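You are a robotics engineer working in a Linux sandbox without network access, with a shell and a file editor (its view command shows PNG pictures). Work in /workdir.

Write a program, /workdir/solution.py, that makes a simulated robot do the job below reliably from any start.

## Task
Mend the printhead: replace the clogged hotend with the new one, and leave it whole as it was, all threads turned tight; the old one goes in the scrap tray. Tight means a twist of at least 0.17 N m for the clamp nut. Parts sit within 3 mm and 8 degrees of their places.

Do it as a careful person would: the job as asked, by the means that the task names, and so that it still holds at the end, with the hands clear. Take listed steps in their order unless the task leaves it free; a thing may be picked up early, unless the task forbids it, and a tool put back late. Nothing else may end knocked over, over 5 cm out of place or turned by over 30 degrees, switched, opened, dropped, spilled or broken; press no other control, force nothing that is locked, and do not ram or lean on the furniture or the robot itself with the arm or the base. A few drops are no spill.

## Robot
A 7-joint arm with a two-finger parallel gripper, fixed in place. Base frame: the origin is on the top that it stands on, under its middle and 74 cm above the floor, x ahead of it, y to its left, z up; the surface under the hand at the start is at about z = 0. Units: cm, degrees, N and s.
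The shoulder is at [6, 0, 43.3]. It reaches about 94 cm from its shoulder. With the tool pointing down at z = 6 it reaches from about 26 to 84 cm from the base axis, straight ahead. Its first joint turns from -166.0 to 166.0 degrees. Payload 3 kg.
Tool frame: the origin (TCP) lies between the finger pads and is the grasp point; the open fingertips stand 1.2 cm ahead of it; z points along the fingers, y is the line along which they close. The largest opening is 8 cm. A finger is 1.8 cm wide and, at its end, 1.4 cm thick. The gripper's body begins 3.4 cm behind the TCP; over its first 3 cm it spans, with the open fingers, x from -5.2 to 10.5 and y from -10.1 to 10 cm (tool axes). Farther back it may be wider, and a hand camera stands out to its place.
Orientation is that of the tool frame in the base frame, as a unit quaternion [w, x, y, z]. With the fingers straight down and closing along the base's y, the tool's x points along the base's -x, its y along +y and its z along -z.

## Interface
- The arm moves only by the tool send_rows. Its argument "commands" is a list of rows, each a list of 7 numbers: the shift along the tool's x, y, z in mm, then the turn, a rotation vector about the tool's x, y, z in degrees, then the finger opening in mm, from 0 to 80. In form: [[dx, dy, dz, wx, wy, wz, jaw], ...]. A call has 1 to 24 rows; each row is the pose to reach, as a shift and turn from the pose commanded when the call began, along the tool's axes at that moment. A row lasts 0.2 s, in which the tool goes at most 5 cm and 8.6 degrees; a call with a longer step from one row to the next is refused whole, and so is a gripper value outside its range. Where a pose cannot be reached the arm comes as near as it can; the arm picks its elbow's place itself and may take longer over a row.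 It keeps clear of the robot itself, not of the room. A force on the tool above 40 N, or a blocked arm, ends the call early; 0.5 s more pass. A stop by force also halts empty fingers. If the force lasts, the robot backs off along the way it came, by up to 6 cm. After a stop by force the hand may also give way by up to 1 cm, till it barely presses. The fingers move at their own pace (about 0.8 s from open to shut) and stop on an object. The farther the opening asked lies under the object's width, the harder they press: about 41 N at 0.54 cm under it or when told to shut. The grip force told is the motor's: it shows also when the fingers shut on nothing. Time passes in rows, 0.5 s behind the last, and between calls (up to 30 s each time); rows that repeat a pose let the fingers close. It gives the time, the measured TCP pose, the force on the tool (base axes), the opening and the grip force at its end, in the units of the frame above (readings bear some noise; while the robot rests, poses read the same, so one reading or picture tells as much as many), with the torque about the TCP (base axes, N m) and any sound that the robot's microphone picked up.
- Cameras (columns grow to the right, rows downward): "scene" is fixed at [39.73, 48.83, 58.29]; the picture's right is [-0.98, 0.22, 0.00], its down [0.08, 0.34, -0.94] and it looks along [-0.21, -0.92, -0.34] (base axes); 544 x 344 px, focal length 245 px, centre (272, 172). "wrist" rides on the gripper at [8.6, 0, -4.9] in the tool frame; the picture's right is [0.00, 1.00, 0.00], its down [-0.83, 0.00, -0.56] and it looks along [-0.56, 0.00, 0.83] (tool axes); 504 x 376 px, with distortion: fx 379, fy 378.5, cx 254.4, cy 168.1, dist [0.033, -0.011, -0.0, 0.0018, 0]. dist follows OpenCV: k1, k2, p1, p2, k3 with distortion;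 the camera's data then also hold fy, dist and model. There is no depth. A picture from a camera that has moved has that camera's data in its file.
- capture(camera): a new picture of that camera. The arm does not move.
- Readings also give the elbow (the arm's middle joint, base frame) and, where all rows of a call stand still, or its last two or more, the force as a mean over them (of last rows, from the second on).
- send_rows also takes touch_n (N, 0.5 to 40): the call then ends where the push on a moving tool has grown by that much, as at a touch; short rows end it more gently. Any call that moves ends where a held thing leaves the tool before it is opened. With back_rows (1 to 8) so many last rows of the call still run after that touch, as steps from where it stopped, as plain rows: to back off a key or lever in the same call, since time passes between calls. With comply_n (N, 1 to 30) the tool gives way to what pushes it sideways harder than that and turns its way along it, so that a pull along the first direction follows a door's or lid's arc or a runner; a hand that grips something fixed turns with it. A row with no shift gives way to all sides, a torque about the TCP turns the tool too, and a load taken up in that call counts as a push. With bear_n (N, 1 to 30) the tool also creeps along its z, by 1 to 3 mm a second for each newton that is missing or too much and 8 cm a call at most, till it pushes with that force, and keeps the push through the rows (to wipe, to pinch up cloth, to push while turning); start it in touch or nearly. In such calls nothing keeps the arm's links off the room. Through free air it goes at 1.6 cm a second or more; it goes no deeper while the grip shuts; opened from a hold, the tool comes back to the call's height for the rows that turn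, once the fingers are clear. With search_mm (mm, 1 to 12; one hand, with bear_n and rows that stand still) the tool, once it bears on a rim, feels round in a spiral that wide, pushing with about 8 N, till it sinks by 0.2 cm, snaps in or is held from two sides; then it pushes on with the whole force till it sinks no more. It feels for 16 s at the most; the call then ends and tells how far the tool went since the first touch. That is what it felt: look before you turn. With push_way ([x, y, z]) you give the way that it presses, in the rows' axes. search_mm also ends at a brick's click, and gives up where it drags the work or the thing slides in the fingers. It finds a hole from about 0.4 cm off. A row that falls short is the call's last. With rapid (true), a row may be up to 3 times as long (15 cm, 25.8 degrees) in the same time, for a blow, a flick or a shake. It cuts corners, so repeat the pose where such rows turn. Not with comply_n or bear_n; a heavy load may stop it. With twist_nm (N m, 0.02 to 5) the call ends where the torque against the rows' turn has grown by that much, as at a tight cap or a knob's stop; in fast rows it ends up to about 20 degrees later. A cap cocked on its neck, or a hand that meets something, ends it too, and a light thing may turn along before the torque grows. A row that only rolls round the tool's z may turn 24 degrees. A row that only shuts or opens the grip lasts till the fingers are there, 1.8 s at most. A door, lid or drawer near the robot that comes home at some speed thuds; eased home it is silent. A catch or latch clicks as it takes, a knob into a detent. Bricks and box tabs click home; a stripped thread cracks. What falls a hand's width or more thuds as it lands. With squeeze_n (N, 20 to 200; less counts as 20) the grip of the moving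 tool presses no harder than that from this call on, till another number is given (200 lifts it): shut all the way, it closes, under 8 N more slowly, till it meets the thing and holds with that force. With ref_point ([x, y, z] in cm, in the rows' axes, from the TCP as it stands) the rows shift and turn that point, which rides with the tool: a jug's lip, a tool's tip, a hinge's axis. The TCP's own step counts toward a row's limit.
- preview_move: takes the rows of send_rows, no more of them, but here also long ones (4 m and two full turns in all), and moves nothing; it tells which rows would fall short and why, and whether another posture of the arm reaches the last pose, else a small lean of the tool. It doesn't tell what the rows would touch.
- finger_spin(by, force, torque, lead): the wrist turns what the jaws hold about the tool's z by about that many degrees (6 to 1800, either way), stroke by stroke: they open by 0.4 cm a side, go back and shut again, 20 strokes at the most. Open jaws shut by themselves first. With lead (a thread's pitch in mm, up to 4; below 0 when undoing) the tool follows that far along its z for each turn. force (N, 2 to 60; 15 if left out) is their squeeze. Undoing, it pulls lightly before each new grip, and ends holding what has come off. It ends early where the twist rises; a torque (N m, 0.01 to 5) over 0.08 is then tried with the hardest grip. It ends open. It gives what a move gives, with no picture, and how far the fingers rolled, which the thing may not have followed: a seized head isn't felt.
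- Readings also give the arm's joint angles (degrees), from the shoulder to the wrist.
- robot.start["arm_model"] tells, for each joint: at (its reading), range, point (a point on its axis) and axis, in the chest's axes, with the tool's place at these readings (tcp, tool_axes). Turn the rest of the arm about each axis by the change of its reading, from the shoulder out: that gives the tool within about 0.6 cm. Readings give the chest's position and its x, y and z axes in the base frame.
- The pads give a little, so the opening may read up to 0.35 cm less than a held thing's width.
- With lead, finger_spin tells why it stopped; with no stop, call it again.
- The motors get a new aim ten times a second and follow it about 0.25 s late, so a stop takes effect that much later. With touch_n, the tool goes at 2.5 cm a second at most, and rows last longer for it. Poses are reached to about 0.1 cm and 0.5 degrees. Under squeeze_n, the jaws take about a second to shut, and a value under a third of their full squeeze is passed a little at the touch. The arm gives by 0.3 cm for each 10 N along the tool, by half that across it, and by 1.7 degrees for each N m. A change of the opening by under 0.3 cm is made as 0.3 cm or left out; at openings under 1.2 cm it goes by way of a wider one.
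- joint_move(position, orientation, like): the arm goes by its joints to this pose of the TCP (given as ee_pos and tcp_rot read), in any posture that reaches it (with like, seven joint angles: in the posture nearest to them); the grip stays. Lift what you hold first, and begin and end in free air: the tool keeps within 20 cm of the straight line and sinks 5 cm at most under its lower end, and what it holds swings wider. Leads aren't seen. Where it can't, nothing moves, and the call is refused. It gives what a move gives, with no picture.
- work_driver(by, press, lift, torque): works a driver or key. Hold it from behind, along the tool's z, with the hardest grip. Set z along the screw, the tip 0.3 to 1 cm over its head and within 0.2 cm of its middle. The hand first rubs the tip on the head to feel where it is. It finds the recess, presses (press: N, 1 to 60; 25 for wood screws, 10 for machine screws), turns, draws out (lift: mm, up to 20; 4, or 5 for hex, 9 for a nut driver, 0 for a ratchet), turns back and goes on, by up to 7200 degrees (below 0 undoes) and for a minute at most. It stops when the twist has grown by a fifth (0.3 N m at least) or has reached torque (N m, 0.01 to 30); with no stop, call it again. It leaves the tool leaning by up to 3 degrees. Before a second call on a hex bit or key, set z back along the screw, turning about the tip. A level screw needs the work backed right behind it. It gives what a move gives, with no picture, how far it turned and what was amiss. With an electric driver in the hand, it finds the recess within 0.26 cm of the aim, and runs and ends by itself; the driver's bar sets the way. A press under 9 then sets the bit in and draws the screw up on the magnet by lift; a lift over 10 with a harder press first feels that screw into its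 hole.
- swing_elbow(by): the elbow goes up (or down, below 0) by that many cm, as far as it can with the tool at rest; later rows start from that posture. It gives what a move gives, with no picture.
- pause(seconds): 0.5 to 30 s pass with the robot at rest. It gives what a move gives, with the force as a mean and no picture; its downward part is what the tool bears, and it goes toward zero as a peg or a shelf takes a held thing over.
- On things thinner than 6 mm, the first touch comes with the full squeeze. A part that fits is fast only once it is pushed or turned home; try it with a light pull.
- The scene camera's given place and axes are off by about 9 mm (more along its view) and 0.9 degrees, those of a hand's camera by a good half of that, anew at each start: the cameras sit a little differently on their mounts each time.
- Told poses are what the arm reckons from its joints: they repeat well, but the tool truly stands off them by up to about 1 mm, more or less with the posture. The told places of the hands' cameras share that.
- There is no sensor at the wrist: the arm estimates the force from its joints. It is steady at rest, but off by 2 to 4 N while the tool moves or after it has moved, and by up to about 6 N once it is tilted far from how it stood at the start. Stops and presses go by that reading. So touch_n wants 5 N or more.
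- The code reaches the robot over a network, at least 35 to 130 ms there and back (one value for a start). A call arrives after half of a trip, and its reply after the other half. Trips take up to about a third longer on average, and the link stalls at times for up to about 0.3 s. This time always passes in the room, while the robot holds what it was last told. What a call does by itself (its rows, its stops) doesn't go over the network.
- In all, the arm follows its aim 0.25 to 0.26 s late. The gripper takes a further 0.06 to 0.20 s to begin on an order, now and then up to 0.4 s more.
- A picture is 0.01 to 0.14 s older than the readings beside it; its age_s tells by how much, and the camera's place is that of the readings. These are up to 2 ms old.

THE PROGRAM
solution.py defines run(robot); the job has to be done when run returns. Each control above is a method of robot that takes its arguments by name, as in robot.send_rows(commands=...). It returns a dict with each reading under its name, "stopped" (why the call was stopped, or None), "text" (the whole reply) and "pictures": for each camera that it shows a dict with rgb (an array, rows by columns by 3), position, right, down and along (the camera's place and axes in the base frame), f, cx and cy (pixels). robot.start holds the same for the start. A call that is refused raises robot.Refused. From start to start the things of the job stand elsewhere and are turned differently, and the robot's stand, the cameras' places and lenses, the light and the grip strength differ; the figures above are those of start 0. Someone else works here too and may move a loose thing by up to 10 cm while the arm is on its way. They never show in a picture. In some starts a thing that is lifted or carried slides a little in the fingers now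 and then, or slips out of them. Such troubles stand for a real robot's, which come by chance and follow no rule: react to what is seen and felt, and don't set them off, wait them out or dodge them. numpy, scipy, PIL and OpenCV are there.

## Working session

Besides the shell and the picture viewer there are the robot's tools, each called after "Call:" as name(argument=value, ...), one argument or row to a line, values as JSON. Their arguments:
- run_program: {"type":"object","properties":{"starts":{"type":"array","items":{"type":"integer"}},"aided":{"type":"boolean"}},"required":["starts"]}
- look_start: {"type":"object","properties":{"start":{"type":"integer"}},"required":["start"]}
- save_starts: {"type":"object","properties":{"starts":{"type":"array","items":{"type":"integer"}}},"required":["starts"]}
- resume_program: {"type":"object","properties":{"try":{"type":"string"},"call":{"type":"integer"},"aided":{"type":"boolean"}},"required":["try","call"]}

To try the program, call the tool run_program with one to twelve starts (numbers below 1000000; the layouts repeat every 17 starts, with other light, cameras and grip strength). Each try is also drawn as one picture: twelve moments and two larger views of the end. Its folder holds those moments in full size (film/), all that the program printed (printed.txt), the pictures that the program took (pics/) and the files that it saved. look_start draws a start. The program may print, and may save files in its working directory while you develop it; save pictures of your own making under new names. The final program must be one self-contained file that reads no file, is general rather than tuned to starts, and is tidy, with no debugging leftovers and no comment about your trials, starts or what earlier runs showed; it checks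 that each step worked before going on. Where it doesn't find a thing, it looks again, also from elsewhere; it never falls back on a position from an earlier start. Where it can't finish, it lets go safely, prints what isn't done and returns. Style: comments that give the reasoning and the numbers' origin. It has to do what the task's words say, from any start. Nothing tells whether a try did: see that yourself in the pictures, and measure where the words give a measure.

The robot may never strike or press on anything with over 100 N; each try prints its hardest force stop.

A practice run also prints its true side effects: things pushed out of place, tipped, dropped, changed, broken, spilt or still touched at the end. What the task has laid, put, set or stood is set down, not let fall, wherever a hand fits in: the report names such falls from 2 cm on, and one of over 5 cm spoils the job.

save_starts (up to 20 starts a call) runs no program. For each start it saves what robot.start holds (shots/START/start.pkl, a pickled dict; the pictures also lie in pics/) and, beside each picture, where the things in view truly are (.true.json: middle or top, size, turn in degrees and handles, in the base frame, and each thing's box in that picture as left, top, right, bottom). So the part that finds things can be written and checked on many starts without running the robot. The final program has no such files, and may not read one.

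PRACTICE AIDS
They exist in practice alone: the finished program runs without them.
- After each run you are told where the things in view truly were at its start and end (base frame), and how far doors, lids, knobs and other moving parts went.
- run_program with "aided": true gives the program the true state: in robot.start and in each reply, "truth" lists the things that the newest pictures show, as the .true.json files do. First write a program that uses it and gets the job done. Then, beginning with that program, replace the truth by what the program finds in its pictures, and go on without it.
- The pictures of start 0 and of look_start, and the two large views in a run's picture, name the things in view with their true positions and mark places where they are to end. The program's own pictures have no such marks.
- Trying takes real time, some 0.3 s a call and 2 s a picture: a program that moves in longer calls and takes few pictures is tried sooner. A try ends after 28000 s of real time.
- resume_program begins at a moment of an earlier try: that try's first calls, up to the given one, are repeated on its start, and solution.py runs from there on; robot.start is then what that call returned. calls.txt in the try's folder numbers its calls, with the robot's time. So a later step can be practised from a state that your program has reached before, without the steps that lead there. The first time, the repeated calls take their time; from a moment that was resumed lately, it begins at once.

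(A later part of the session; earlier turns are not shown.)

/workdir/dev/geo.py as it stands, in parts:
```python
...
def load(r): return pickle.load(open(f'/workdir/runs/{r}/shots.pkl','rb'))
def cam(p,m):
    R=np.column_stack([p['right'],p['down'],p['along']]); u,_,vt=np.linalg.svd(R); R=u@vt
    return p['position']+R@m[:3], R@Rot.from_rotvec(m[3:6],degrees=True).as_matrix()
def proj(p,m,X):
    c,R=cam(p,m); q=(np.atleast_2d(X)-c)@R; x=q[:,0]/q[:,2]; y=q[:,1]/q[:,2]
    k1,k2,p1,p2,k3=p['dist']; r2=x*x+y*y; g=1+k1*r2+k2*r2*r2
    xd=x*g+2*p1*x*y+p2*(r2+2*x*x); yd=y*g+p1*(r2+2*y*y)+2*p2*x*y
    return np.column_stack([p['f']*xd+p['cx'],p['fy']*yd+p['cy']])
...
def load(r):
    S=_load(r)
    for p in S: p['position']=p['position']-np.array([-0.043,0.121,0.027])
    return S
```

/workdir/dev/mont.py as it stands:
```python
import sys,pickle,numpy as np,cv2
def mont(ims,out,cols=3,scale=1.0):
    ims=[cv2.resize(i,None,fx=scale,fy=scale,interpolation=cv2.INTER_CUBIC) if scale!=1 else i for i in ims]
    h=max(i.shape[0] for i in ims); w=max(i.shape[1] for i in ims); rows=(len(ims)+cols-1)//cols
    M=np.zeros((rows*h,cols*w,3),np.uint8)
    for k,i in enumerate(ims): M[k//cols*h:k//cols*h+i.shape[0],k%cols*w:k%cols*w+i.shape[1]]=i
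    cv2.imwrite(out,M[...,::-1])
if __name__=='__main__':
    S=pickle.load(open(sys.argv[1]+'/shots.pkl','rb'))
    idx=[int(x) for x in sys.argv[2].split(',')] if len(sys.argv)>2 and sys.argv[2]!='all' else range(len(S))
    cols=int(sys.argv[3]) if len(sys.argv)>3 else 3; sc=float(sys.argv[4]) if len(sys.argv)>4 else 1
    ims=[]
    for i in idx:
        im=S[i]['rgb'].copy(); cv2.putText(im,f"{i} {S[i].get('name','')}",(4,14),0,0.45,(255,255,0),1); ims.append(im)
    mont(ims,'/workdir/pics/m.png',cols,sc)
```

View /workdir/pics/m.png

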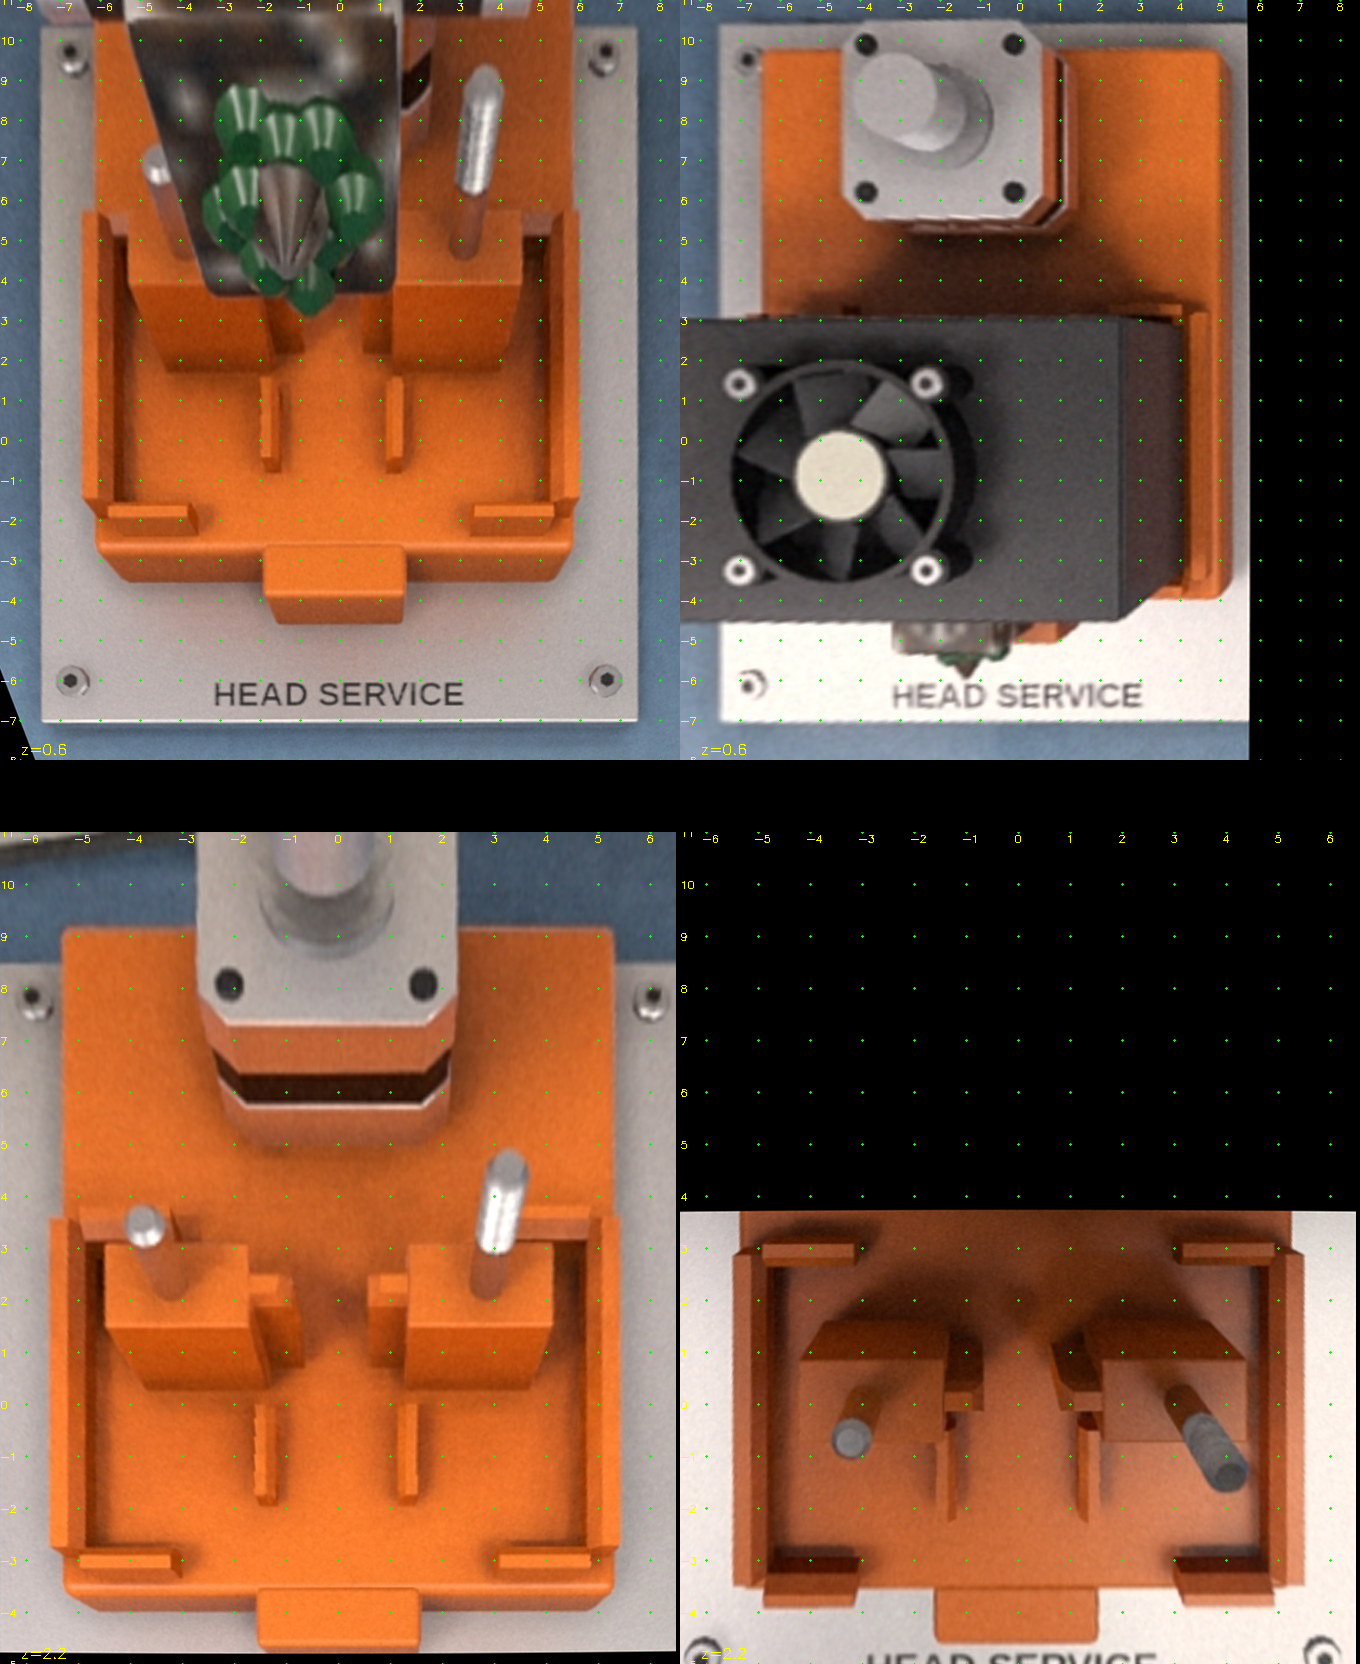

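View /workdir/pics/m1.png

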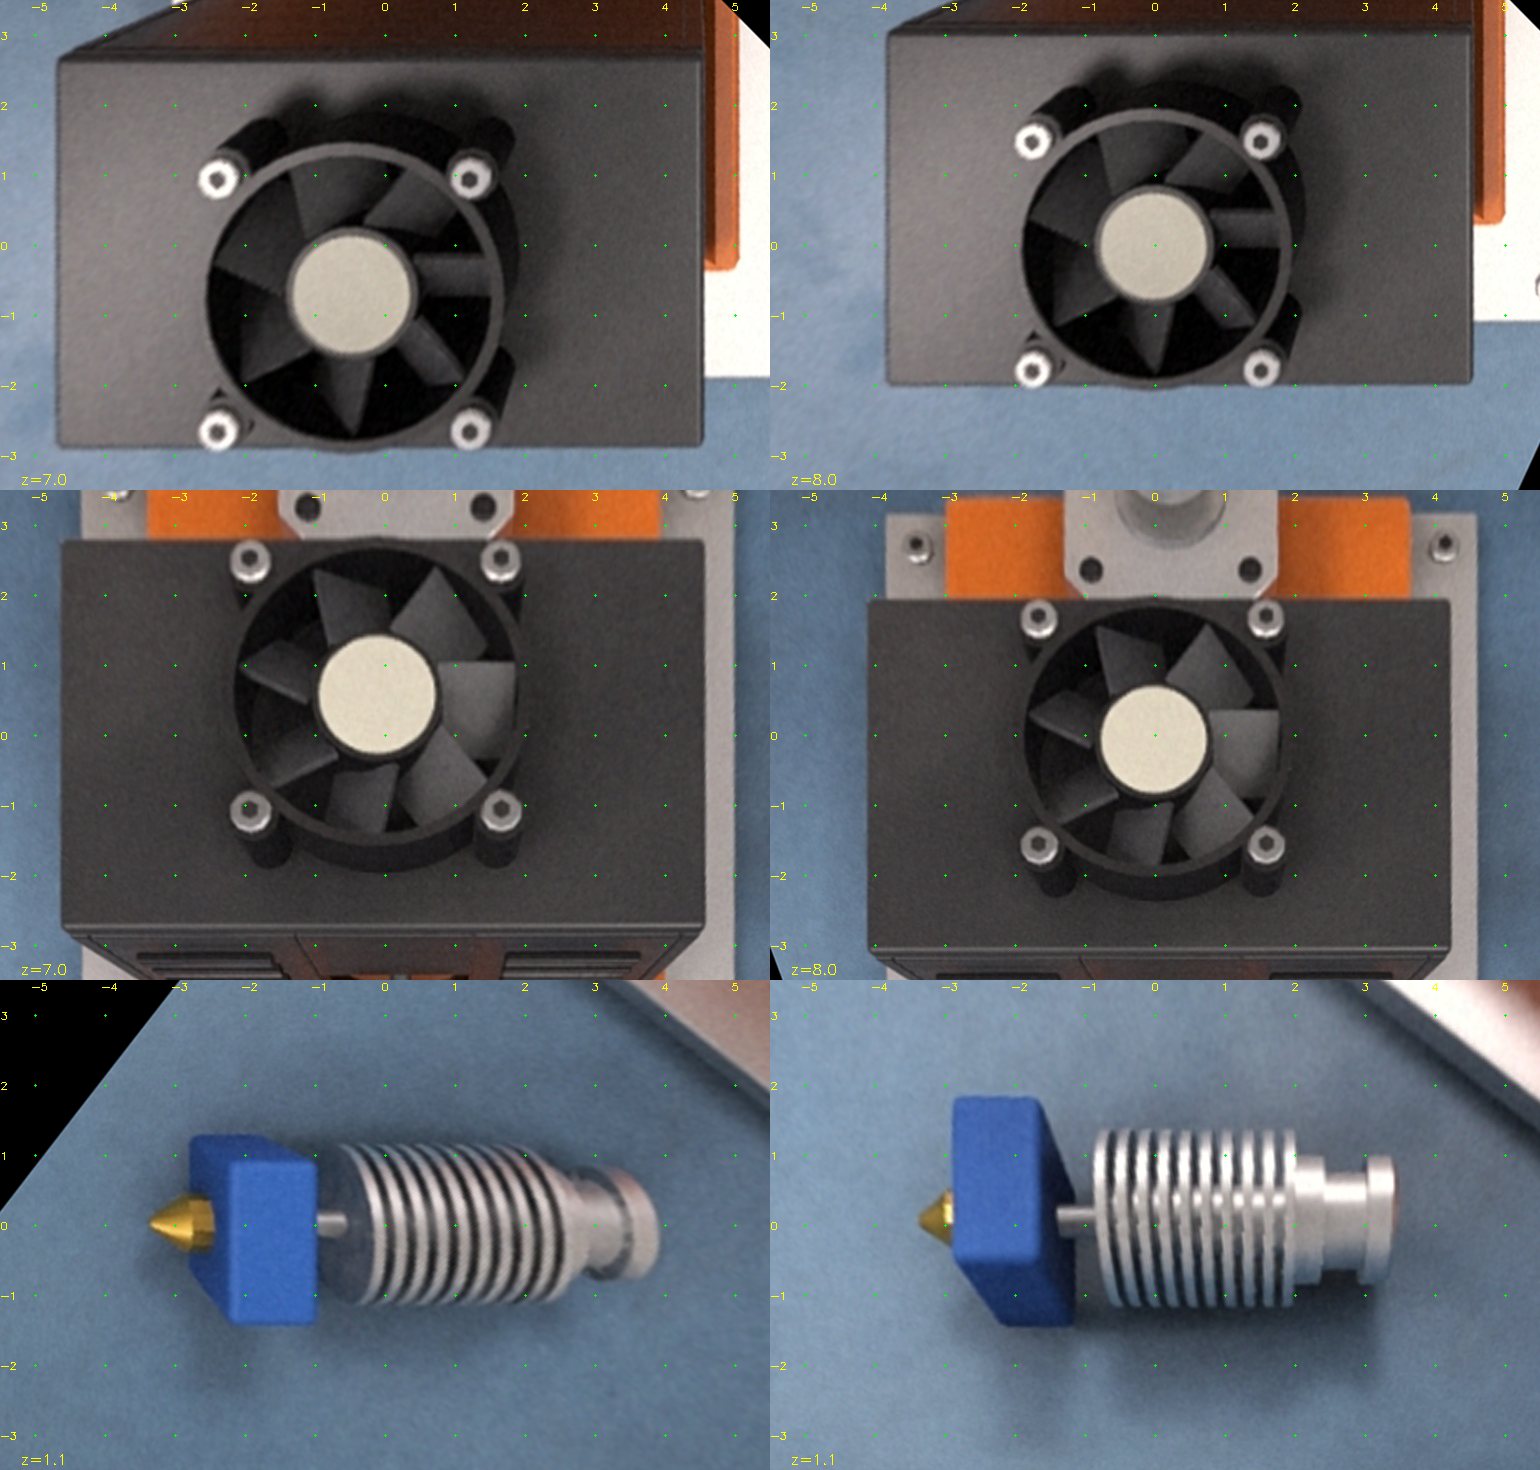

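```bash
cd /workdir/dev; cat > p1_core.py <<'EOF'
import cv2
import numpy as np
from scipy.optimize import least_squares
from scipy.spatial.transform import Rotation

# ------------------------------------------------------------------- poses
# A pose is a 4 x 4 matrix. Lengths are in cm and angles in degrees.


def pose(shift=(0, 0, 0), turn=(0, 0, 0)):
    """The pose with this shift and this rotation vector."""
    out = np.eye(4)
    out[:3, :3] = Rotation.from_rotvec(turn, degrees=True).as_matrix()
    out[:3, 3] = shift
    return out


def upright(x=0.0, y=0.0, z=0.0, yaw=0.0):
    return pose((x, y, z), (0, 0, yaw))


def inv(frame):
    return np.linalg.inv(frame)


def carry(frame, points):
    """Points given in a frame, in that frame's parent."""
    return np.asarray(points, float) @ frame[:3, :3].T + frame[:3, 3]


def turn_of(frame):
    return Rotation.from_matrix(frame[:3, :3]).as_rotvec(degrees=True)


def yaw_of(frame):
    return np.degrees(np.arctan2(frame[1, 0], frame[0, 0]))


def wrap(angle):
    return (angle + 180) % 360 - 180


def norm(vectors):
    return np.linalg.norm(vectors, axis=-1)


def unit(vectors):
    return vectors / np.maximum(norm(vectors), 1e-9)[..., None]


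# ------------------------------------------------------------------ shapes


class Prism:
    """A convex solid: an outline (anticlockwise) drawn from `low` to `high` along its z.

    `colour` names the colour class of its skin, if it has a dependable one.
    A `ghost` only hides other things: its own edges are not looked for.
    """

    def __init__(self, outline, low, high, colour=None, frame=np.eye(4), taper=1.0, ghost=False):
        outline = np.asarray(outline, float)
        middle = outline.mean(0)
        self.foot = carry(frame, np.c_[outline, np.full(len(outline), low)])
        self.top = carry(frame, np.c_[middle + taper * (outline - middle), np.full(len(outline), high)])
        self.sides = unit(np.cross(np.roll(self.foot, -1, 0) - self.foot, self.top - self.foot))
        self.axis = frame[:3, 2]
        self.normals = np.vstack([self.sides, self.axis, -self.axis])
        self.offsets = (self.normals * np.vstack([self.foot, self.top[0], self.foot[0]])).sum(1)
        self.colour, self.ghost = colour, ghost

    def edges(self):
        """Each edge as start, end and the normals of the two faces that meet in it."""
        for i in range(len(self.foot)):
            yield self.foot[i - 1], self.foot[i], self.sides[i - 1], -self.axis
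            yield self.top[i - 1], self.top[i], self.sides[i - 1], self.axis
            yield self.foot[i], self.top[i], self.sides[i - 1], self.sides[i]

    def skin(self, count, rng):
        """Points spread evenly over the faces, with the faces' normals."""
        after = np.roll(np.arange(len(self.foot)), -1)
        foot, top, n = self.foot, self.top, len(self.foot)
        corners = np.concatenate([
            np.stack([foot, foot[after], top], 1), np.stack([top, foot[after], top[after]], 1),
            np.stack([top, top[after], np.tile(top.mean(0), (n, 1))], 1),
            np.stack([foot, foot[after], np.tile(foot.mean(0), (n, 1))], 1)])
        normals = np.vstack([self.sides, self.sides, np.tile(self.axis, (n, 1)), np.tile(-self.axis, (n, 1))])
        area = norm(np.cross(corners[:, 1] - corners[:, 0], corners[:, 2] - corners[:, 0])) / 2
        pick = rng.choice(len(area), int(count * area.sum()) + 1, p=area / area.sum())
        mix = rng.dirichlet(np.ones(3), len(pick))
        return (corners[pick] * mix[..., None]).sum(1), normals[pick]

    def hides(self, points, eye):
        """Which points it hides from the eye. It is shrunk by 0.3 mm, so as to spare its own rim."""
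        outside = points @ self.normals.T - self.offsets + 0.03
        rate = (eye - points) @ self.normals.T
        rate[np.abs(rate) < 1e-9] = 1e-9
        reach = -outside / rate
        enter = np.where(rate < 0, reach, 0).max(1)
        leave = np.where(rate > 0, reach, 1).min(1)
        return enter < leave


def ring(radius, x=0.0, y=0.0, corners=28):
    angle = np.arange(corners) * 2 * np.pi / corners
    return np.c_[x + radius * np.cos(angle), y + radius * np.sin(angle)]


def oblong(x0, x1, y0, y1):
    (x0, x1), (y0, y1) = sorted((x0, x1)), sorted((y0, y1))
    return [(x0, y0), (x1, y0), (x1, y1), (x0, y1)]


class Shape:
    """A thing's looks: convex solids, and marks (outline, height, facing) drawn on level faces."""

    def __init__(self, name, solids, marks=(), spacing=0.2):
        self.name, self.solids = name, solids
        edges = [edge for solid in solids if not solid.ghost for edge in solid.edges()]
        for outline, z, facing in marks:
            line = np.c_[outline, np.full(len(outline), z)]
            normal = np.array([0, 0, float(facing)])
            edges += [(line[i - 1], line[i], normal, normal) for i in range(len(line))]
        rows = []
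        for start, end, one, other in edges:
            count = max(1, round(norm(end - start) / spacing))
            # The facets of a round side make no crease; they show only as the outline.
            crease = one is other or one @ other < 0.8
            rows += [np.r_[start + (end - start) * (k + 0.5) / count, unit(end - start), one, other,
                           crease, norm(end - start) / count] for k in range(count)]
        rows = np.array(rows).reshape(-1, 14)
        self.points, self.ways, self.one, self.other = (rows[:, k:k + 3] for k in (0, 3, 6, 9))
        self.crease, self.length = rows[:, 12] > 0, rows[:, 13]
        self.corners = np.vstack([np.vstack([solid.foot, solid.top]) for solid in solids])
        rng = np.random.default_rng(0)
        patches = [(*solid.skin(0.4 / spacing ** 2, rng), solid.colour) for solid in solids if solid.colour]
        self.skin = np.vstack([points for points, _, _ in patches] + [np.empty((0, 3))])
        self.skin_normals = np.vstack([normals for _, normals, _ in patches] + [np.empty((0, 3))])
        self.skin_colours = np.array([colour for points, _, colour in patches for _ in points])

    def hides(self, place, points, eye):
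        local, eye = carry(inv(place), points), carry(inv(place), eye)
        hidden = np.zeros(len(points), bool)
        for solid in self.solids:
            hidden[~hidden] = solid.hides(local[~hidden], eye)
        return hidden
EOF
cat > models_par.py <<'EOF'
D=dict(px=7.47,py0=-7.0,py1=10.42,pz=0.6, sx=6.6,sy0=-6.05,sy1=9.45,sz=0.85,sr=0.16,
 cx=5.3,cy0=-3.53,cy1=9.2,cz=2.17, tx=1.57,ty=-4.55, my=7.05,mw=2.1,mc=1.6,mz=4.5,md=1.53,mr=0.22,mb0=3.0,mb1=3.6, shr=0.75,shz=6.0,
 ix=1.25,ox=3.7,iy0=0.3,iy1=1.7,iz=4.1, str=0.28,stz=6.15,por=0.28,poz=5.3,stx=2.6,
 kx=4.6,ky=2.8,kz=4.8,hr=0.75,hz=5.8,fs=1.64,fz=5.95,fr=0.27,
 br=0.75,bw=0.62,bl=1.87,bh=0.45,bx=2.6,
 nr=1.22,nh=0.32,nz=0.68,
 hb=1.08,hb0=-2.55,hb1=-1.35,f0=-0.85,fp=0.328,ft=0.17,fR=1.1,c0=2.35,c1=2.95,c2=3.35,cR=0.8,gR=0.6,nR=0.38,n1=-2.9,n0=-3.35)
ALONG_Y=pose(turn=(-90,0,0))
def head(d,inner=True):
    d=type('o',(),d)
    w,c=d.mw,d.mc
    motor=np.array([(c,-w),(w,-c),(w,c),(c,w),(-c,w),(-w,c),(-w,-c),(-c,-w)])+(0,d.my)
    S=[Prism(oblong(-d.px,d.px,d.py0,d.py1),0,d.pz),Prism(oblong(-d.cx,d.cx,d.cy0,d.cy1),d.pz,d.cz),Prism(oblong(-d.tx,d.tx,d.ty,d.cy0),d.pz,d.cz),
       Prism(motor,2.2,d.mz),Prism(ring(d.shr,0,d.my),d.mz,d.shz,ghost=True)]
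    for s in (-1,1):
        S+=[Prism(oblong(s*4.65,s*5.3,-2.9,2.9),2.2,3.1,ghost=True),Prism(oblong(s*d.ix,s*d.ox,d.iy0,d.iy1),2.2,d.iz)]
        for t in (-1,1): S+=[Prism(oblong(s*3.0,s*4.6,t*2.85,t*3.4),2.2,3.1,ghost=True)]
    S+=[Prism(ring(d.str,d.stx,1,12),d.iz,d.stz),Prism(ring(d.por,-d.stx,1,12),d.iz,d.poz)]
    M=[(ring(d.mr,s*d.md,d.my+t*d.md,12),d.mz,1) for s in(-1,1) for t in(-1,1)]+[(ring(d.sr,s*d.sx,y,8),d.sz,1) for s in(-1,1) for y in(d.sy0,d.sy1)]+[(ring(d.shr,0,d.my),d.shz,1)]
    return Shape('head',S,M,0.4)
def cover(d):
    d=type('o',(),d)
    S=[Prism(oblong(-d.kx,d.kx,-d.ky,d.ky),0,d.kz),Prism(ring(1.95),d.kz,d.hz-0.02,ghost=True)]+[Prism(ring(0.33,s*d.fs,t*d.fs,8),d.kz,d.fz-0.02,ghost=True) for s in(-1,1) for t in(-1,1)]
    M=[(ring(d.hr),d.hz,1)]+[(ring(d.fr,s*d.fs,t*d.fs,12),d.fz,1) for s in(-1,1) for t in(-1,1)]
    return Shape('cover',S,M,0.3)
def bar(d):
    d=type('o',(),d)
    return Shape('bar',[Prism(oblong(-d.bl,d.bl,-d.bw,d.bw),-.5,.5)]+[Prism(ring(d.br,s*d.bx),-.5,.5) for s in(-1,1)],[(ring(d.bh,s*d.bx),.5,1) for s in(-1,1)],0.15)
def nut(d):
    d=type('o',(),d)
    return Shape('nut',[Prism(ring(d.nr,corners=40),-d.nz,d.nz)],[(ring(d.nh),0.7,1)],0.15)
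def hotend(d):
    d=type('o',(),d); Y=ALONG_Y
    S=[Prism(oblong(-d.hb,d.hb,-d.hb,d.hb),d.hb0,d.hb1,frame=Y),Prism(ring(0.2,corners=12),d.hb1,d.f0,frame=Y),Prism(ring(0.6),d.f0,d.c0,frame=Y,ghost=True)]
    S+=[Prism(ring(d.fR),d.f0+k*d.fp,d.f0+k*d.fp+d.ft,frame=Y) for k in range(9)]
    S+=[Prism(ring(d.cR),d.f0+8*d.fp+d.ft,d.c0,frame=Y),Prism(ring(d.gR),d.c0,d.c1,frame=Y),Prism(ring(d.cR),d.c1,d.c2,frame=Y)]
    S+=[Prism(ring(d.nR,corners=12),d.n1,d.hb0,frame=Y),Prism(ring(0.06,corners=12),d.n0,d.n1,frame=Y,taper=d.nR/0.06)]
    return Shape('hotend',S,(),0.15)
def fingers(opening):
    return Shape('fingers',[Prism(oblong(-1.0,1.0,s*(opening/2-0.05),s*(opening/2+1.6)),-3.4,1.3,ghost=True) for s in(-1,1)]+[Prism(oblong(-1.2,1.2,s*(opening/2+0.5),s*(opening/2+2.3)),-3.4,0.2,ghost=True) for s in(-1,1)])
EOF
cat > dims.py <<'EOF'
from geo import *
exec(open('p1_core.py').read()); exec(open('models_par.py').read())
m=np.load('m1.npy')
S9=load('009_start0'); S5=load('005_start0'); S8=load('008_start0')[:21]; S10=load('010_start0')
HD=upright(55,-32,0,180)
MOUNT=np.array([[0,-0.8272,-0.562],[1,0,0],[0,-0.562,0.8272]])
def toolof(p):
    R=np.column_stack([p['right'],p['down'],p['along']])@MOUNT.T; T=np.eye(4); T[:3,:3]=R; T[:3,3]=p['position']-R@[8.6,0,-4.83]; return T
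build=dict(head=head,cover=cover,bar=bar,nut=nut,hotend=hotend)
P0=dict(head=HD,cov=HD@upright(0,0,2.2),bar=HD@upright(0,1,4.6),nut=HD@upright(2.6,1,5.8),old=HD@upright(0,-1.62,3.3),new=upright(42.4,-30,1.1,-142),barp=upright(59.5,-20,.5,180),nutp=upright(51,-20,.7))
kind=dict(head='head',cov='cover',bar='bar',nut='nut',old='hotend',new='hotend',barp='bar',nutp='nut')
views=[(p,['head','cov','old','new']) for p in S5[:12]]+[(p,['head','bar','nut','old','new']) for p in S5[12:25]]+[(p,['head','bar','old','new','nutp']) for p in S8[4:10]]+[(p,['head','old','new','barp','nutp']) for p in S8[15:21]]+[(p,['head','new','barp','nutp']) for p in S9[9:]]
def visible(p,names,n,SH,PL,m):
    sh=SH[kind[n]]; T=PL[n]; eye,R=cam(p,m); e=carry(inv(T),eye); to=e-sh.points
    f1=(to*sh.one).sum(1)>0; f2=(to*sh.other).sum(1)>0
    idx=np.flatnonzero((f1!=f2)|(f1&f2&sh.crease)); X=carry(T,sh.points[idx]); ok=(X-eye)@R[:,2]>2; idx,X=idx[ok],X[ok]
    uv=proj(p,m,X); ok=(uv[:,0]>5)&(uv[:,0]<499)&(uv[:,1]>5)&(uv[:,1]<371); idx,X=idx[ok],X[ok]
    h=fingers(p.get('opening') or 8).hides(toolof(p),X,eye) if p.get('opening') else proj(p,m,X)[:,1]>315 if len(X) else np.zeros(0,bool)
    for o in names: h|=SH[kind[o]].hides(PL[o],X,eye)
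    return idx[~h]
def match(p,uv,nn,win):
    if 'f32' not in p: p['f32']=cv2.GaussianBlur(np.sqrt(p['rgb'].astype(np.float32))*16,(0,0),0.7)
    s=np.arange(-win-1,win+1.01,.5); q=(uv[:,None]+nn[:,None]*s[None,:,None]).astype(np.float32)
    pr=cv2.remap(p['f32'],q[...,0],q[...,1],cv2.INTER_LINEAR,borderMode=cv2.BORDER_REPLICATE)
    g=norm(pr[:,2:]-pr[:,:-2]); s=s[1:-1]
    pk=(g[:,1:-1]>=g[:,:-2])&(g[:,1:-1]>g[:,2:]); sc=np.where(pk,np.minimum(g[:,1:-1],30)*np.exp(-.5*(s[1:-1]/win)**2),0); k=sc.argmax(1)+1; r=np.arange(len(k))
    a,b,c=g[r,k-1],g[r,k],g[r,k+1]; off=s[k]+0.25*(a-c)/np.minimum(a-2*b+c,-1e-6)
    w=np.where(sc.max(1)>0,np.clip((b-5)/20,0,1),0)
    return uv+nn*np.clip(off,-win-1,win+1)[:,None],w
def overlay(p,names,SH,PL,m,sc=2):
    im=cv2.resize(p['rgb'],None,fx=sc,fy=sc,interpolation=cv2.INTER_CUBIC)
    for n in names:
        i=visible(p,names,n,SH,PL,m)
        if len(i):
            for u in proj(p,m,carry(PL[n],SH[kind[n]].points[i])): cv2.circle(im,tuple(np.round(((u+.5)*sc-.5)*4).astype(int)),3,(0,255,0),-1,cv2.LINE_AA,2)
    return im
if __name__=='__main__':
    import sys
    owner={}
    base={k:b(D) for k,b in build.items()}
    fixed={'bl','mb0','mb1','stx','pz_'}
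    d=dict(D); PL=dict(P0)
    for it,win in enumerate((5,4,3,2,2,1.5,1.5)):
        SH={k:b(d) for k,b in build.items()}
        keys=[k for k in d if k not in fixed]; dP={}
        for k in keys:
            for kk,b in build.items():
                if it and owner.get(k)!=kk: continue
                for eps in (1e-4,-1e-4):
                    q=b({**d,k:d[k]+eps}).points
                    if q.shape==SH[kk].points.shape: break
                if q.shape==SH[kk].points.shape and abs(q-SH[kk].points).max()>1e-7: owner[k]=kk; dP[k]=(q-SH[kk].points)/eps
        keys=[k for k in keys if k in dP]
        free=[(n,a) for n in ('new','barp','nutp','old','head','bar') for a in (0,1,5) if (n,a) not in(('nutp',5),)]
        J=[];r=[];Wt=[]
        for p,names in views:
            for n in names:
                sh=SH[kind[n]]; i=visible(p,names,n,SH,PL,m)
                if n=='old': i=i[sh.points[i,1]>-1.0]
                if len(i)<3: continue
                f=lambda pts,T=PL[n],mm=m:proj(p,mm,carry(T,pts))
                uv=f(sh.points[i]); t=unit(f(sh.points[i]+.01*sh.ways[i])-uv); nn=np.c_[-t[:,1],t[:,0]]
                tg,w=match(p,uv,nn,win); cols=[]
                dn=lambda u:((u-uv)*nn).sum(1)/1e-3
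                for k in keys: cols.append(dn(f(sh.points[i]+1e-3*dP[k][i])) if owner[k]==kind[n] else np.zeros(len(i)))
                for a in range(6): cols.append(dn(f(sh.points[i],mm=m+1e-3*np.eye(6)[a])))
                for o,a in free:
                    e=1e-3*np.eye(6)[a]
                    if o==n: cols.append(dn(f(sh.points[i],T=PL[n]@pose(e[:3],e[3:]))))
                    elif o=='head' and n in('cov','nut'): cols.append(dn(f(sh.points[i],T=PL['head']@pose(e[:3],e[3:])@inv(PL['head'])@PL[n])))
                    else: cols.append(np.zeros(len(i)))
                J.append(np.array(cols).T); r.append(((tg-uv)*nn).sum(1)); Wt.append(w)
        J=np.vstack(J); r=np.concatenate(r); Wt=np.concatenate(Wt); x=np.zeros(J.shape[1])
        pri=np.r_[np.full(len(keys),1/0.3**2),np.full(6,1.),[1/1. if a<3 else 1/100 for _,a in free]]
        for k in ('hb0','c2'): pass
        for _ in range(8):
            w=Wt/(1+((r-J@x)/(0.35*win))**2); x=np.linalg.solve(J.T@(J*w[:,None])+np.diag(pri),J.T@(w*r))
        for k,v in zip(keys,x): d[k]+=v
        m=m+x[len(keys):len(keys)+6]
        for (o,a),v in zip(free,x[len(keys)+6:]):
            e=v*np.eye(6)[a]; old=PL[o]; PL[o]=PL[o]@pose(e[:3],e[3:])
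            if o=='head':
                for n in('cov','nut'): PL[n]=PL[o]@inv(old)@PL[n]
        print(win,len(r),np.median(abs(r[Wt>.5])),m)
    print({k:round(float(v),3) for k,v in d.items()})
    for n,T in PL.items(): print(n,T[:3,3],round(yaw_of(T),2),(inv(PL['head'])@T)[:3,3])
    pickle.dump((d,PL,m),open('dims.pkl','wb')); SH={k:b(d) for k,b in build.items()}
    mont([overlay(*views[k],SH,PL,m,1.6) for k in (10,21,33,37,44,49)],'/workdir/pics/m.png',2)
EOF
time python3 dims.py
```

```text
5 52234 0.9533244855701923 [-0.888 -0.897 -0.331 -0.115  0.279  0.059]
4 52114 0.6023918762803091 [-0.882 -0.892 -0.326 -0.091  0.26   0.072]
3 51997 0.5476572122424908 [-0.879 -0.886 -0.33  -0.07   0.25   0.075]
2 52064 0.5041315720882161 [-0.877 -0.879 -0.334 -0.047  0.244  0.075]
2 52119 0.49486126750706233 [-0.876 -0.877 -0.337 -0.039  0.24   0.075]
1.5 52117 0.4615820869803676 [-0.877 -0.873 -0.34  -0.025  0.243  0.076]
1.5 52114 0.4593697451055015 [-0.877 -0.871 -0.341 -0.02   0.243  0.075]
{'px': 7.474, 'py0': -6.977, 'py1': 10.474, 'pz': 0.545, 'sx': 6.597, 'sy0': -6.004, 'sy1': 9.476, 'sz': 0.807, 'sr': 0.157, 'cx': 5.338, 'cy0': -3.539, 'cy1': 9.326, 'cz': 2.094, 'tx': 1.539, 'ty': -4.579, 'my': 7.095, 'mw': 2.083, 'mc': 1.591, 'mz': 4.424, 'md': 1.548, 'mr': 0.232, 'mb0': 3.0, 'mb1': 3.6, 'shr': 0.806, 'shz': 6.202, 'ix': 1.306, 'ox': 3.676, 'iy0': 0.299, 'iy1': 1.685, 'iz': 4.098, 'str': 0.296, 'stz': 6.198, 'por': 0.296, 'poz': 5.292, 'stx': 2.6, 'kx': 4.581, 'ky': 2.757, 'kz': 4.886, 'hr': 0.773, 'hz': 5.742, 'fs': 1.602, 'fz': 5.92, 'fr': 0.264, 'br': 0.762, 'bw': 0.634, 'bl': 1.87, 'bh': 0.452, 'bx': 2.6, 'nr': 1.224, 'nh': 0.319, 'nz': 0.695, 'hb': 1.054, 'hb0': -2.529, 'hb1': -1.392, 'f0': -0.769, 'fp': 0.321, 'ft': 0.128, 'fR': 1.047, 'c0': 2.338, 'c1':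 2.923, 'c2': 3.262, 'cR': 0.806, 'gR': 0.606, 'nR': 0.386, 'n1': -2.844, 'n0': -3.339}
head [ 55.029 -31.951   0.   ] 179.99 [0. 0. 0.]
cov [ 55.029 -31.951   2.2  ] 179.99 [ 0.  -0.   2.2]
bar [ 55.051 -32.945   4.6  ] -179.97 [-0.022  0.994  4.6  ]
nut [ 52.429 -32.951   5.8  ] 179.99 [2.6 1.  5.8]
old [ 54.988 -30.381   3.3  ] -179.54 [ 0.041 -1.57   3.3  ]
new [ 42.426 -29.967   1.1  ] -142.1 [12.604 -1.982  1.1  ]
barp [ 59.552 -19.963   0.5  ] 179.97 [ -4.519 -11.99    0.5  ]
nutp [ 51.061 -19.977   0.7  ] 0.0 [  3.972 -11.973   0.7  ]
real	0m26.916s
user	0m28.023s
sys	0m0.588s
```

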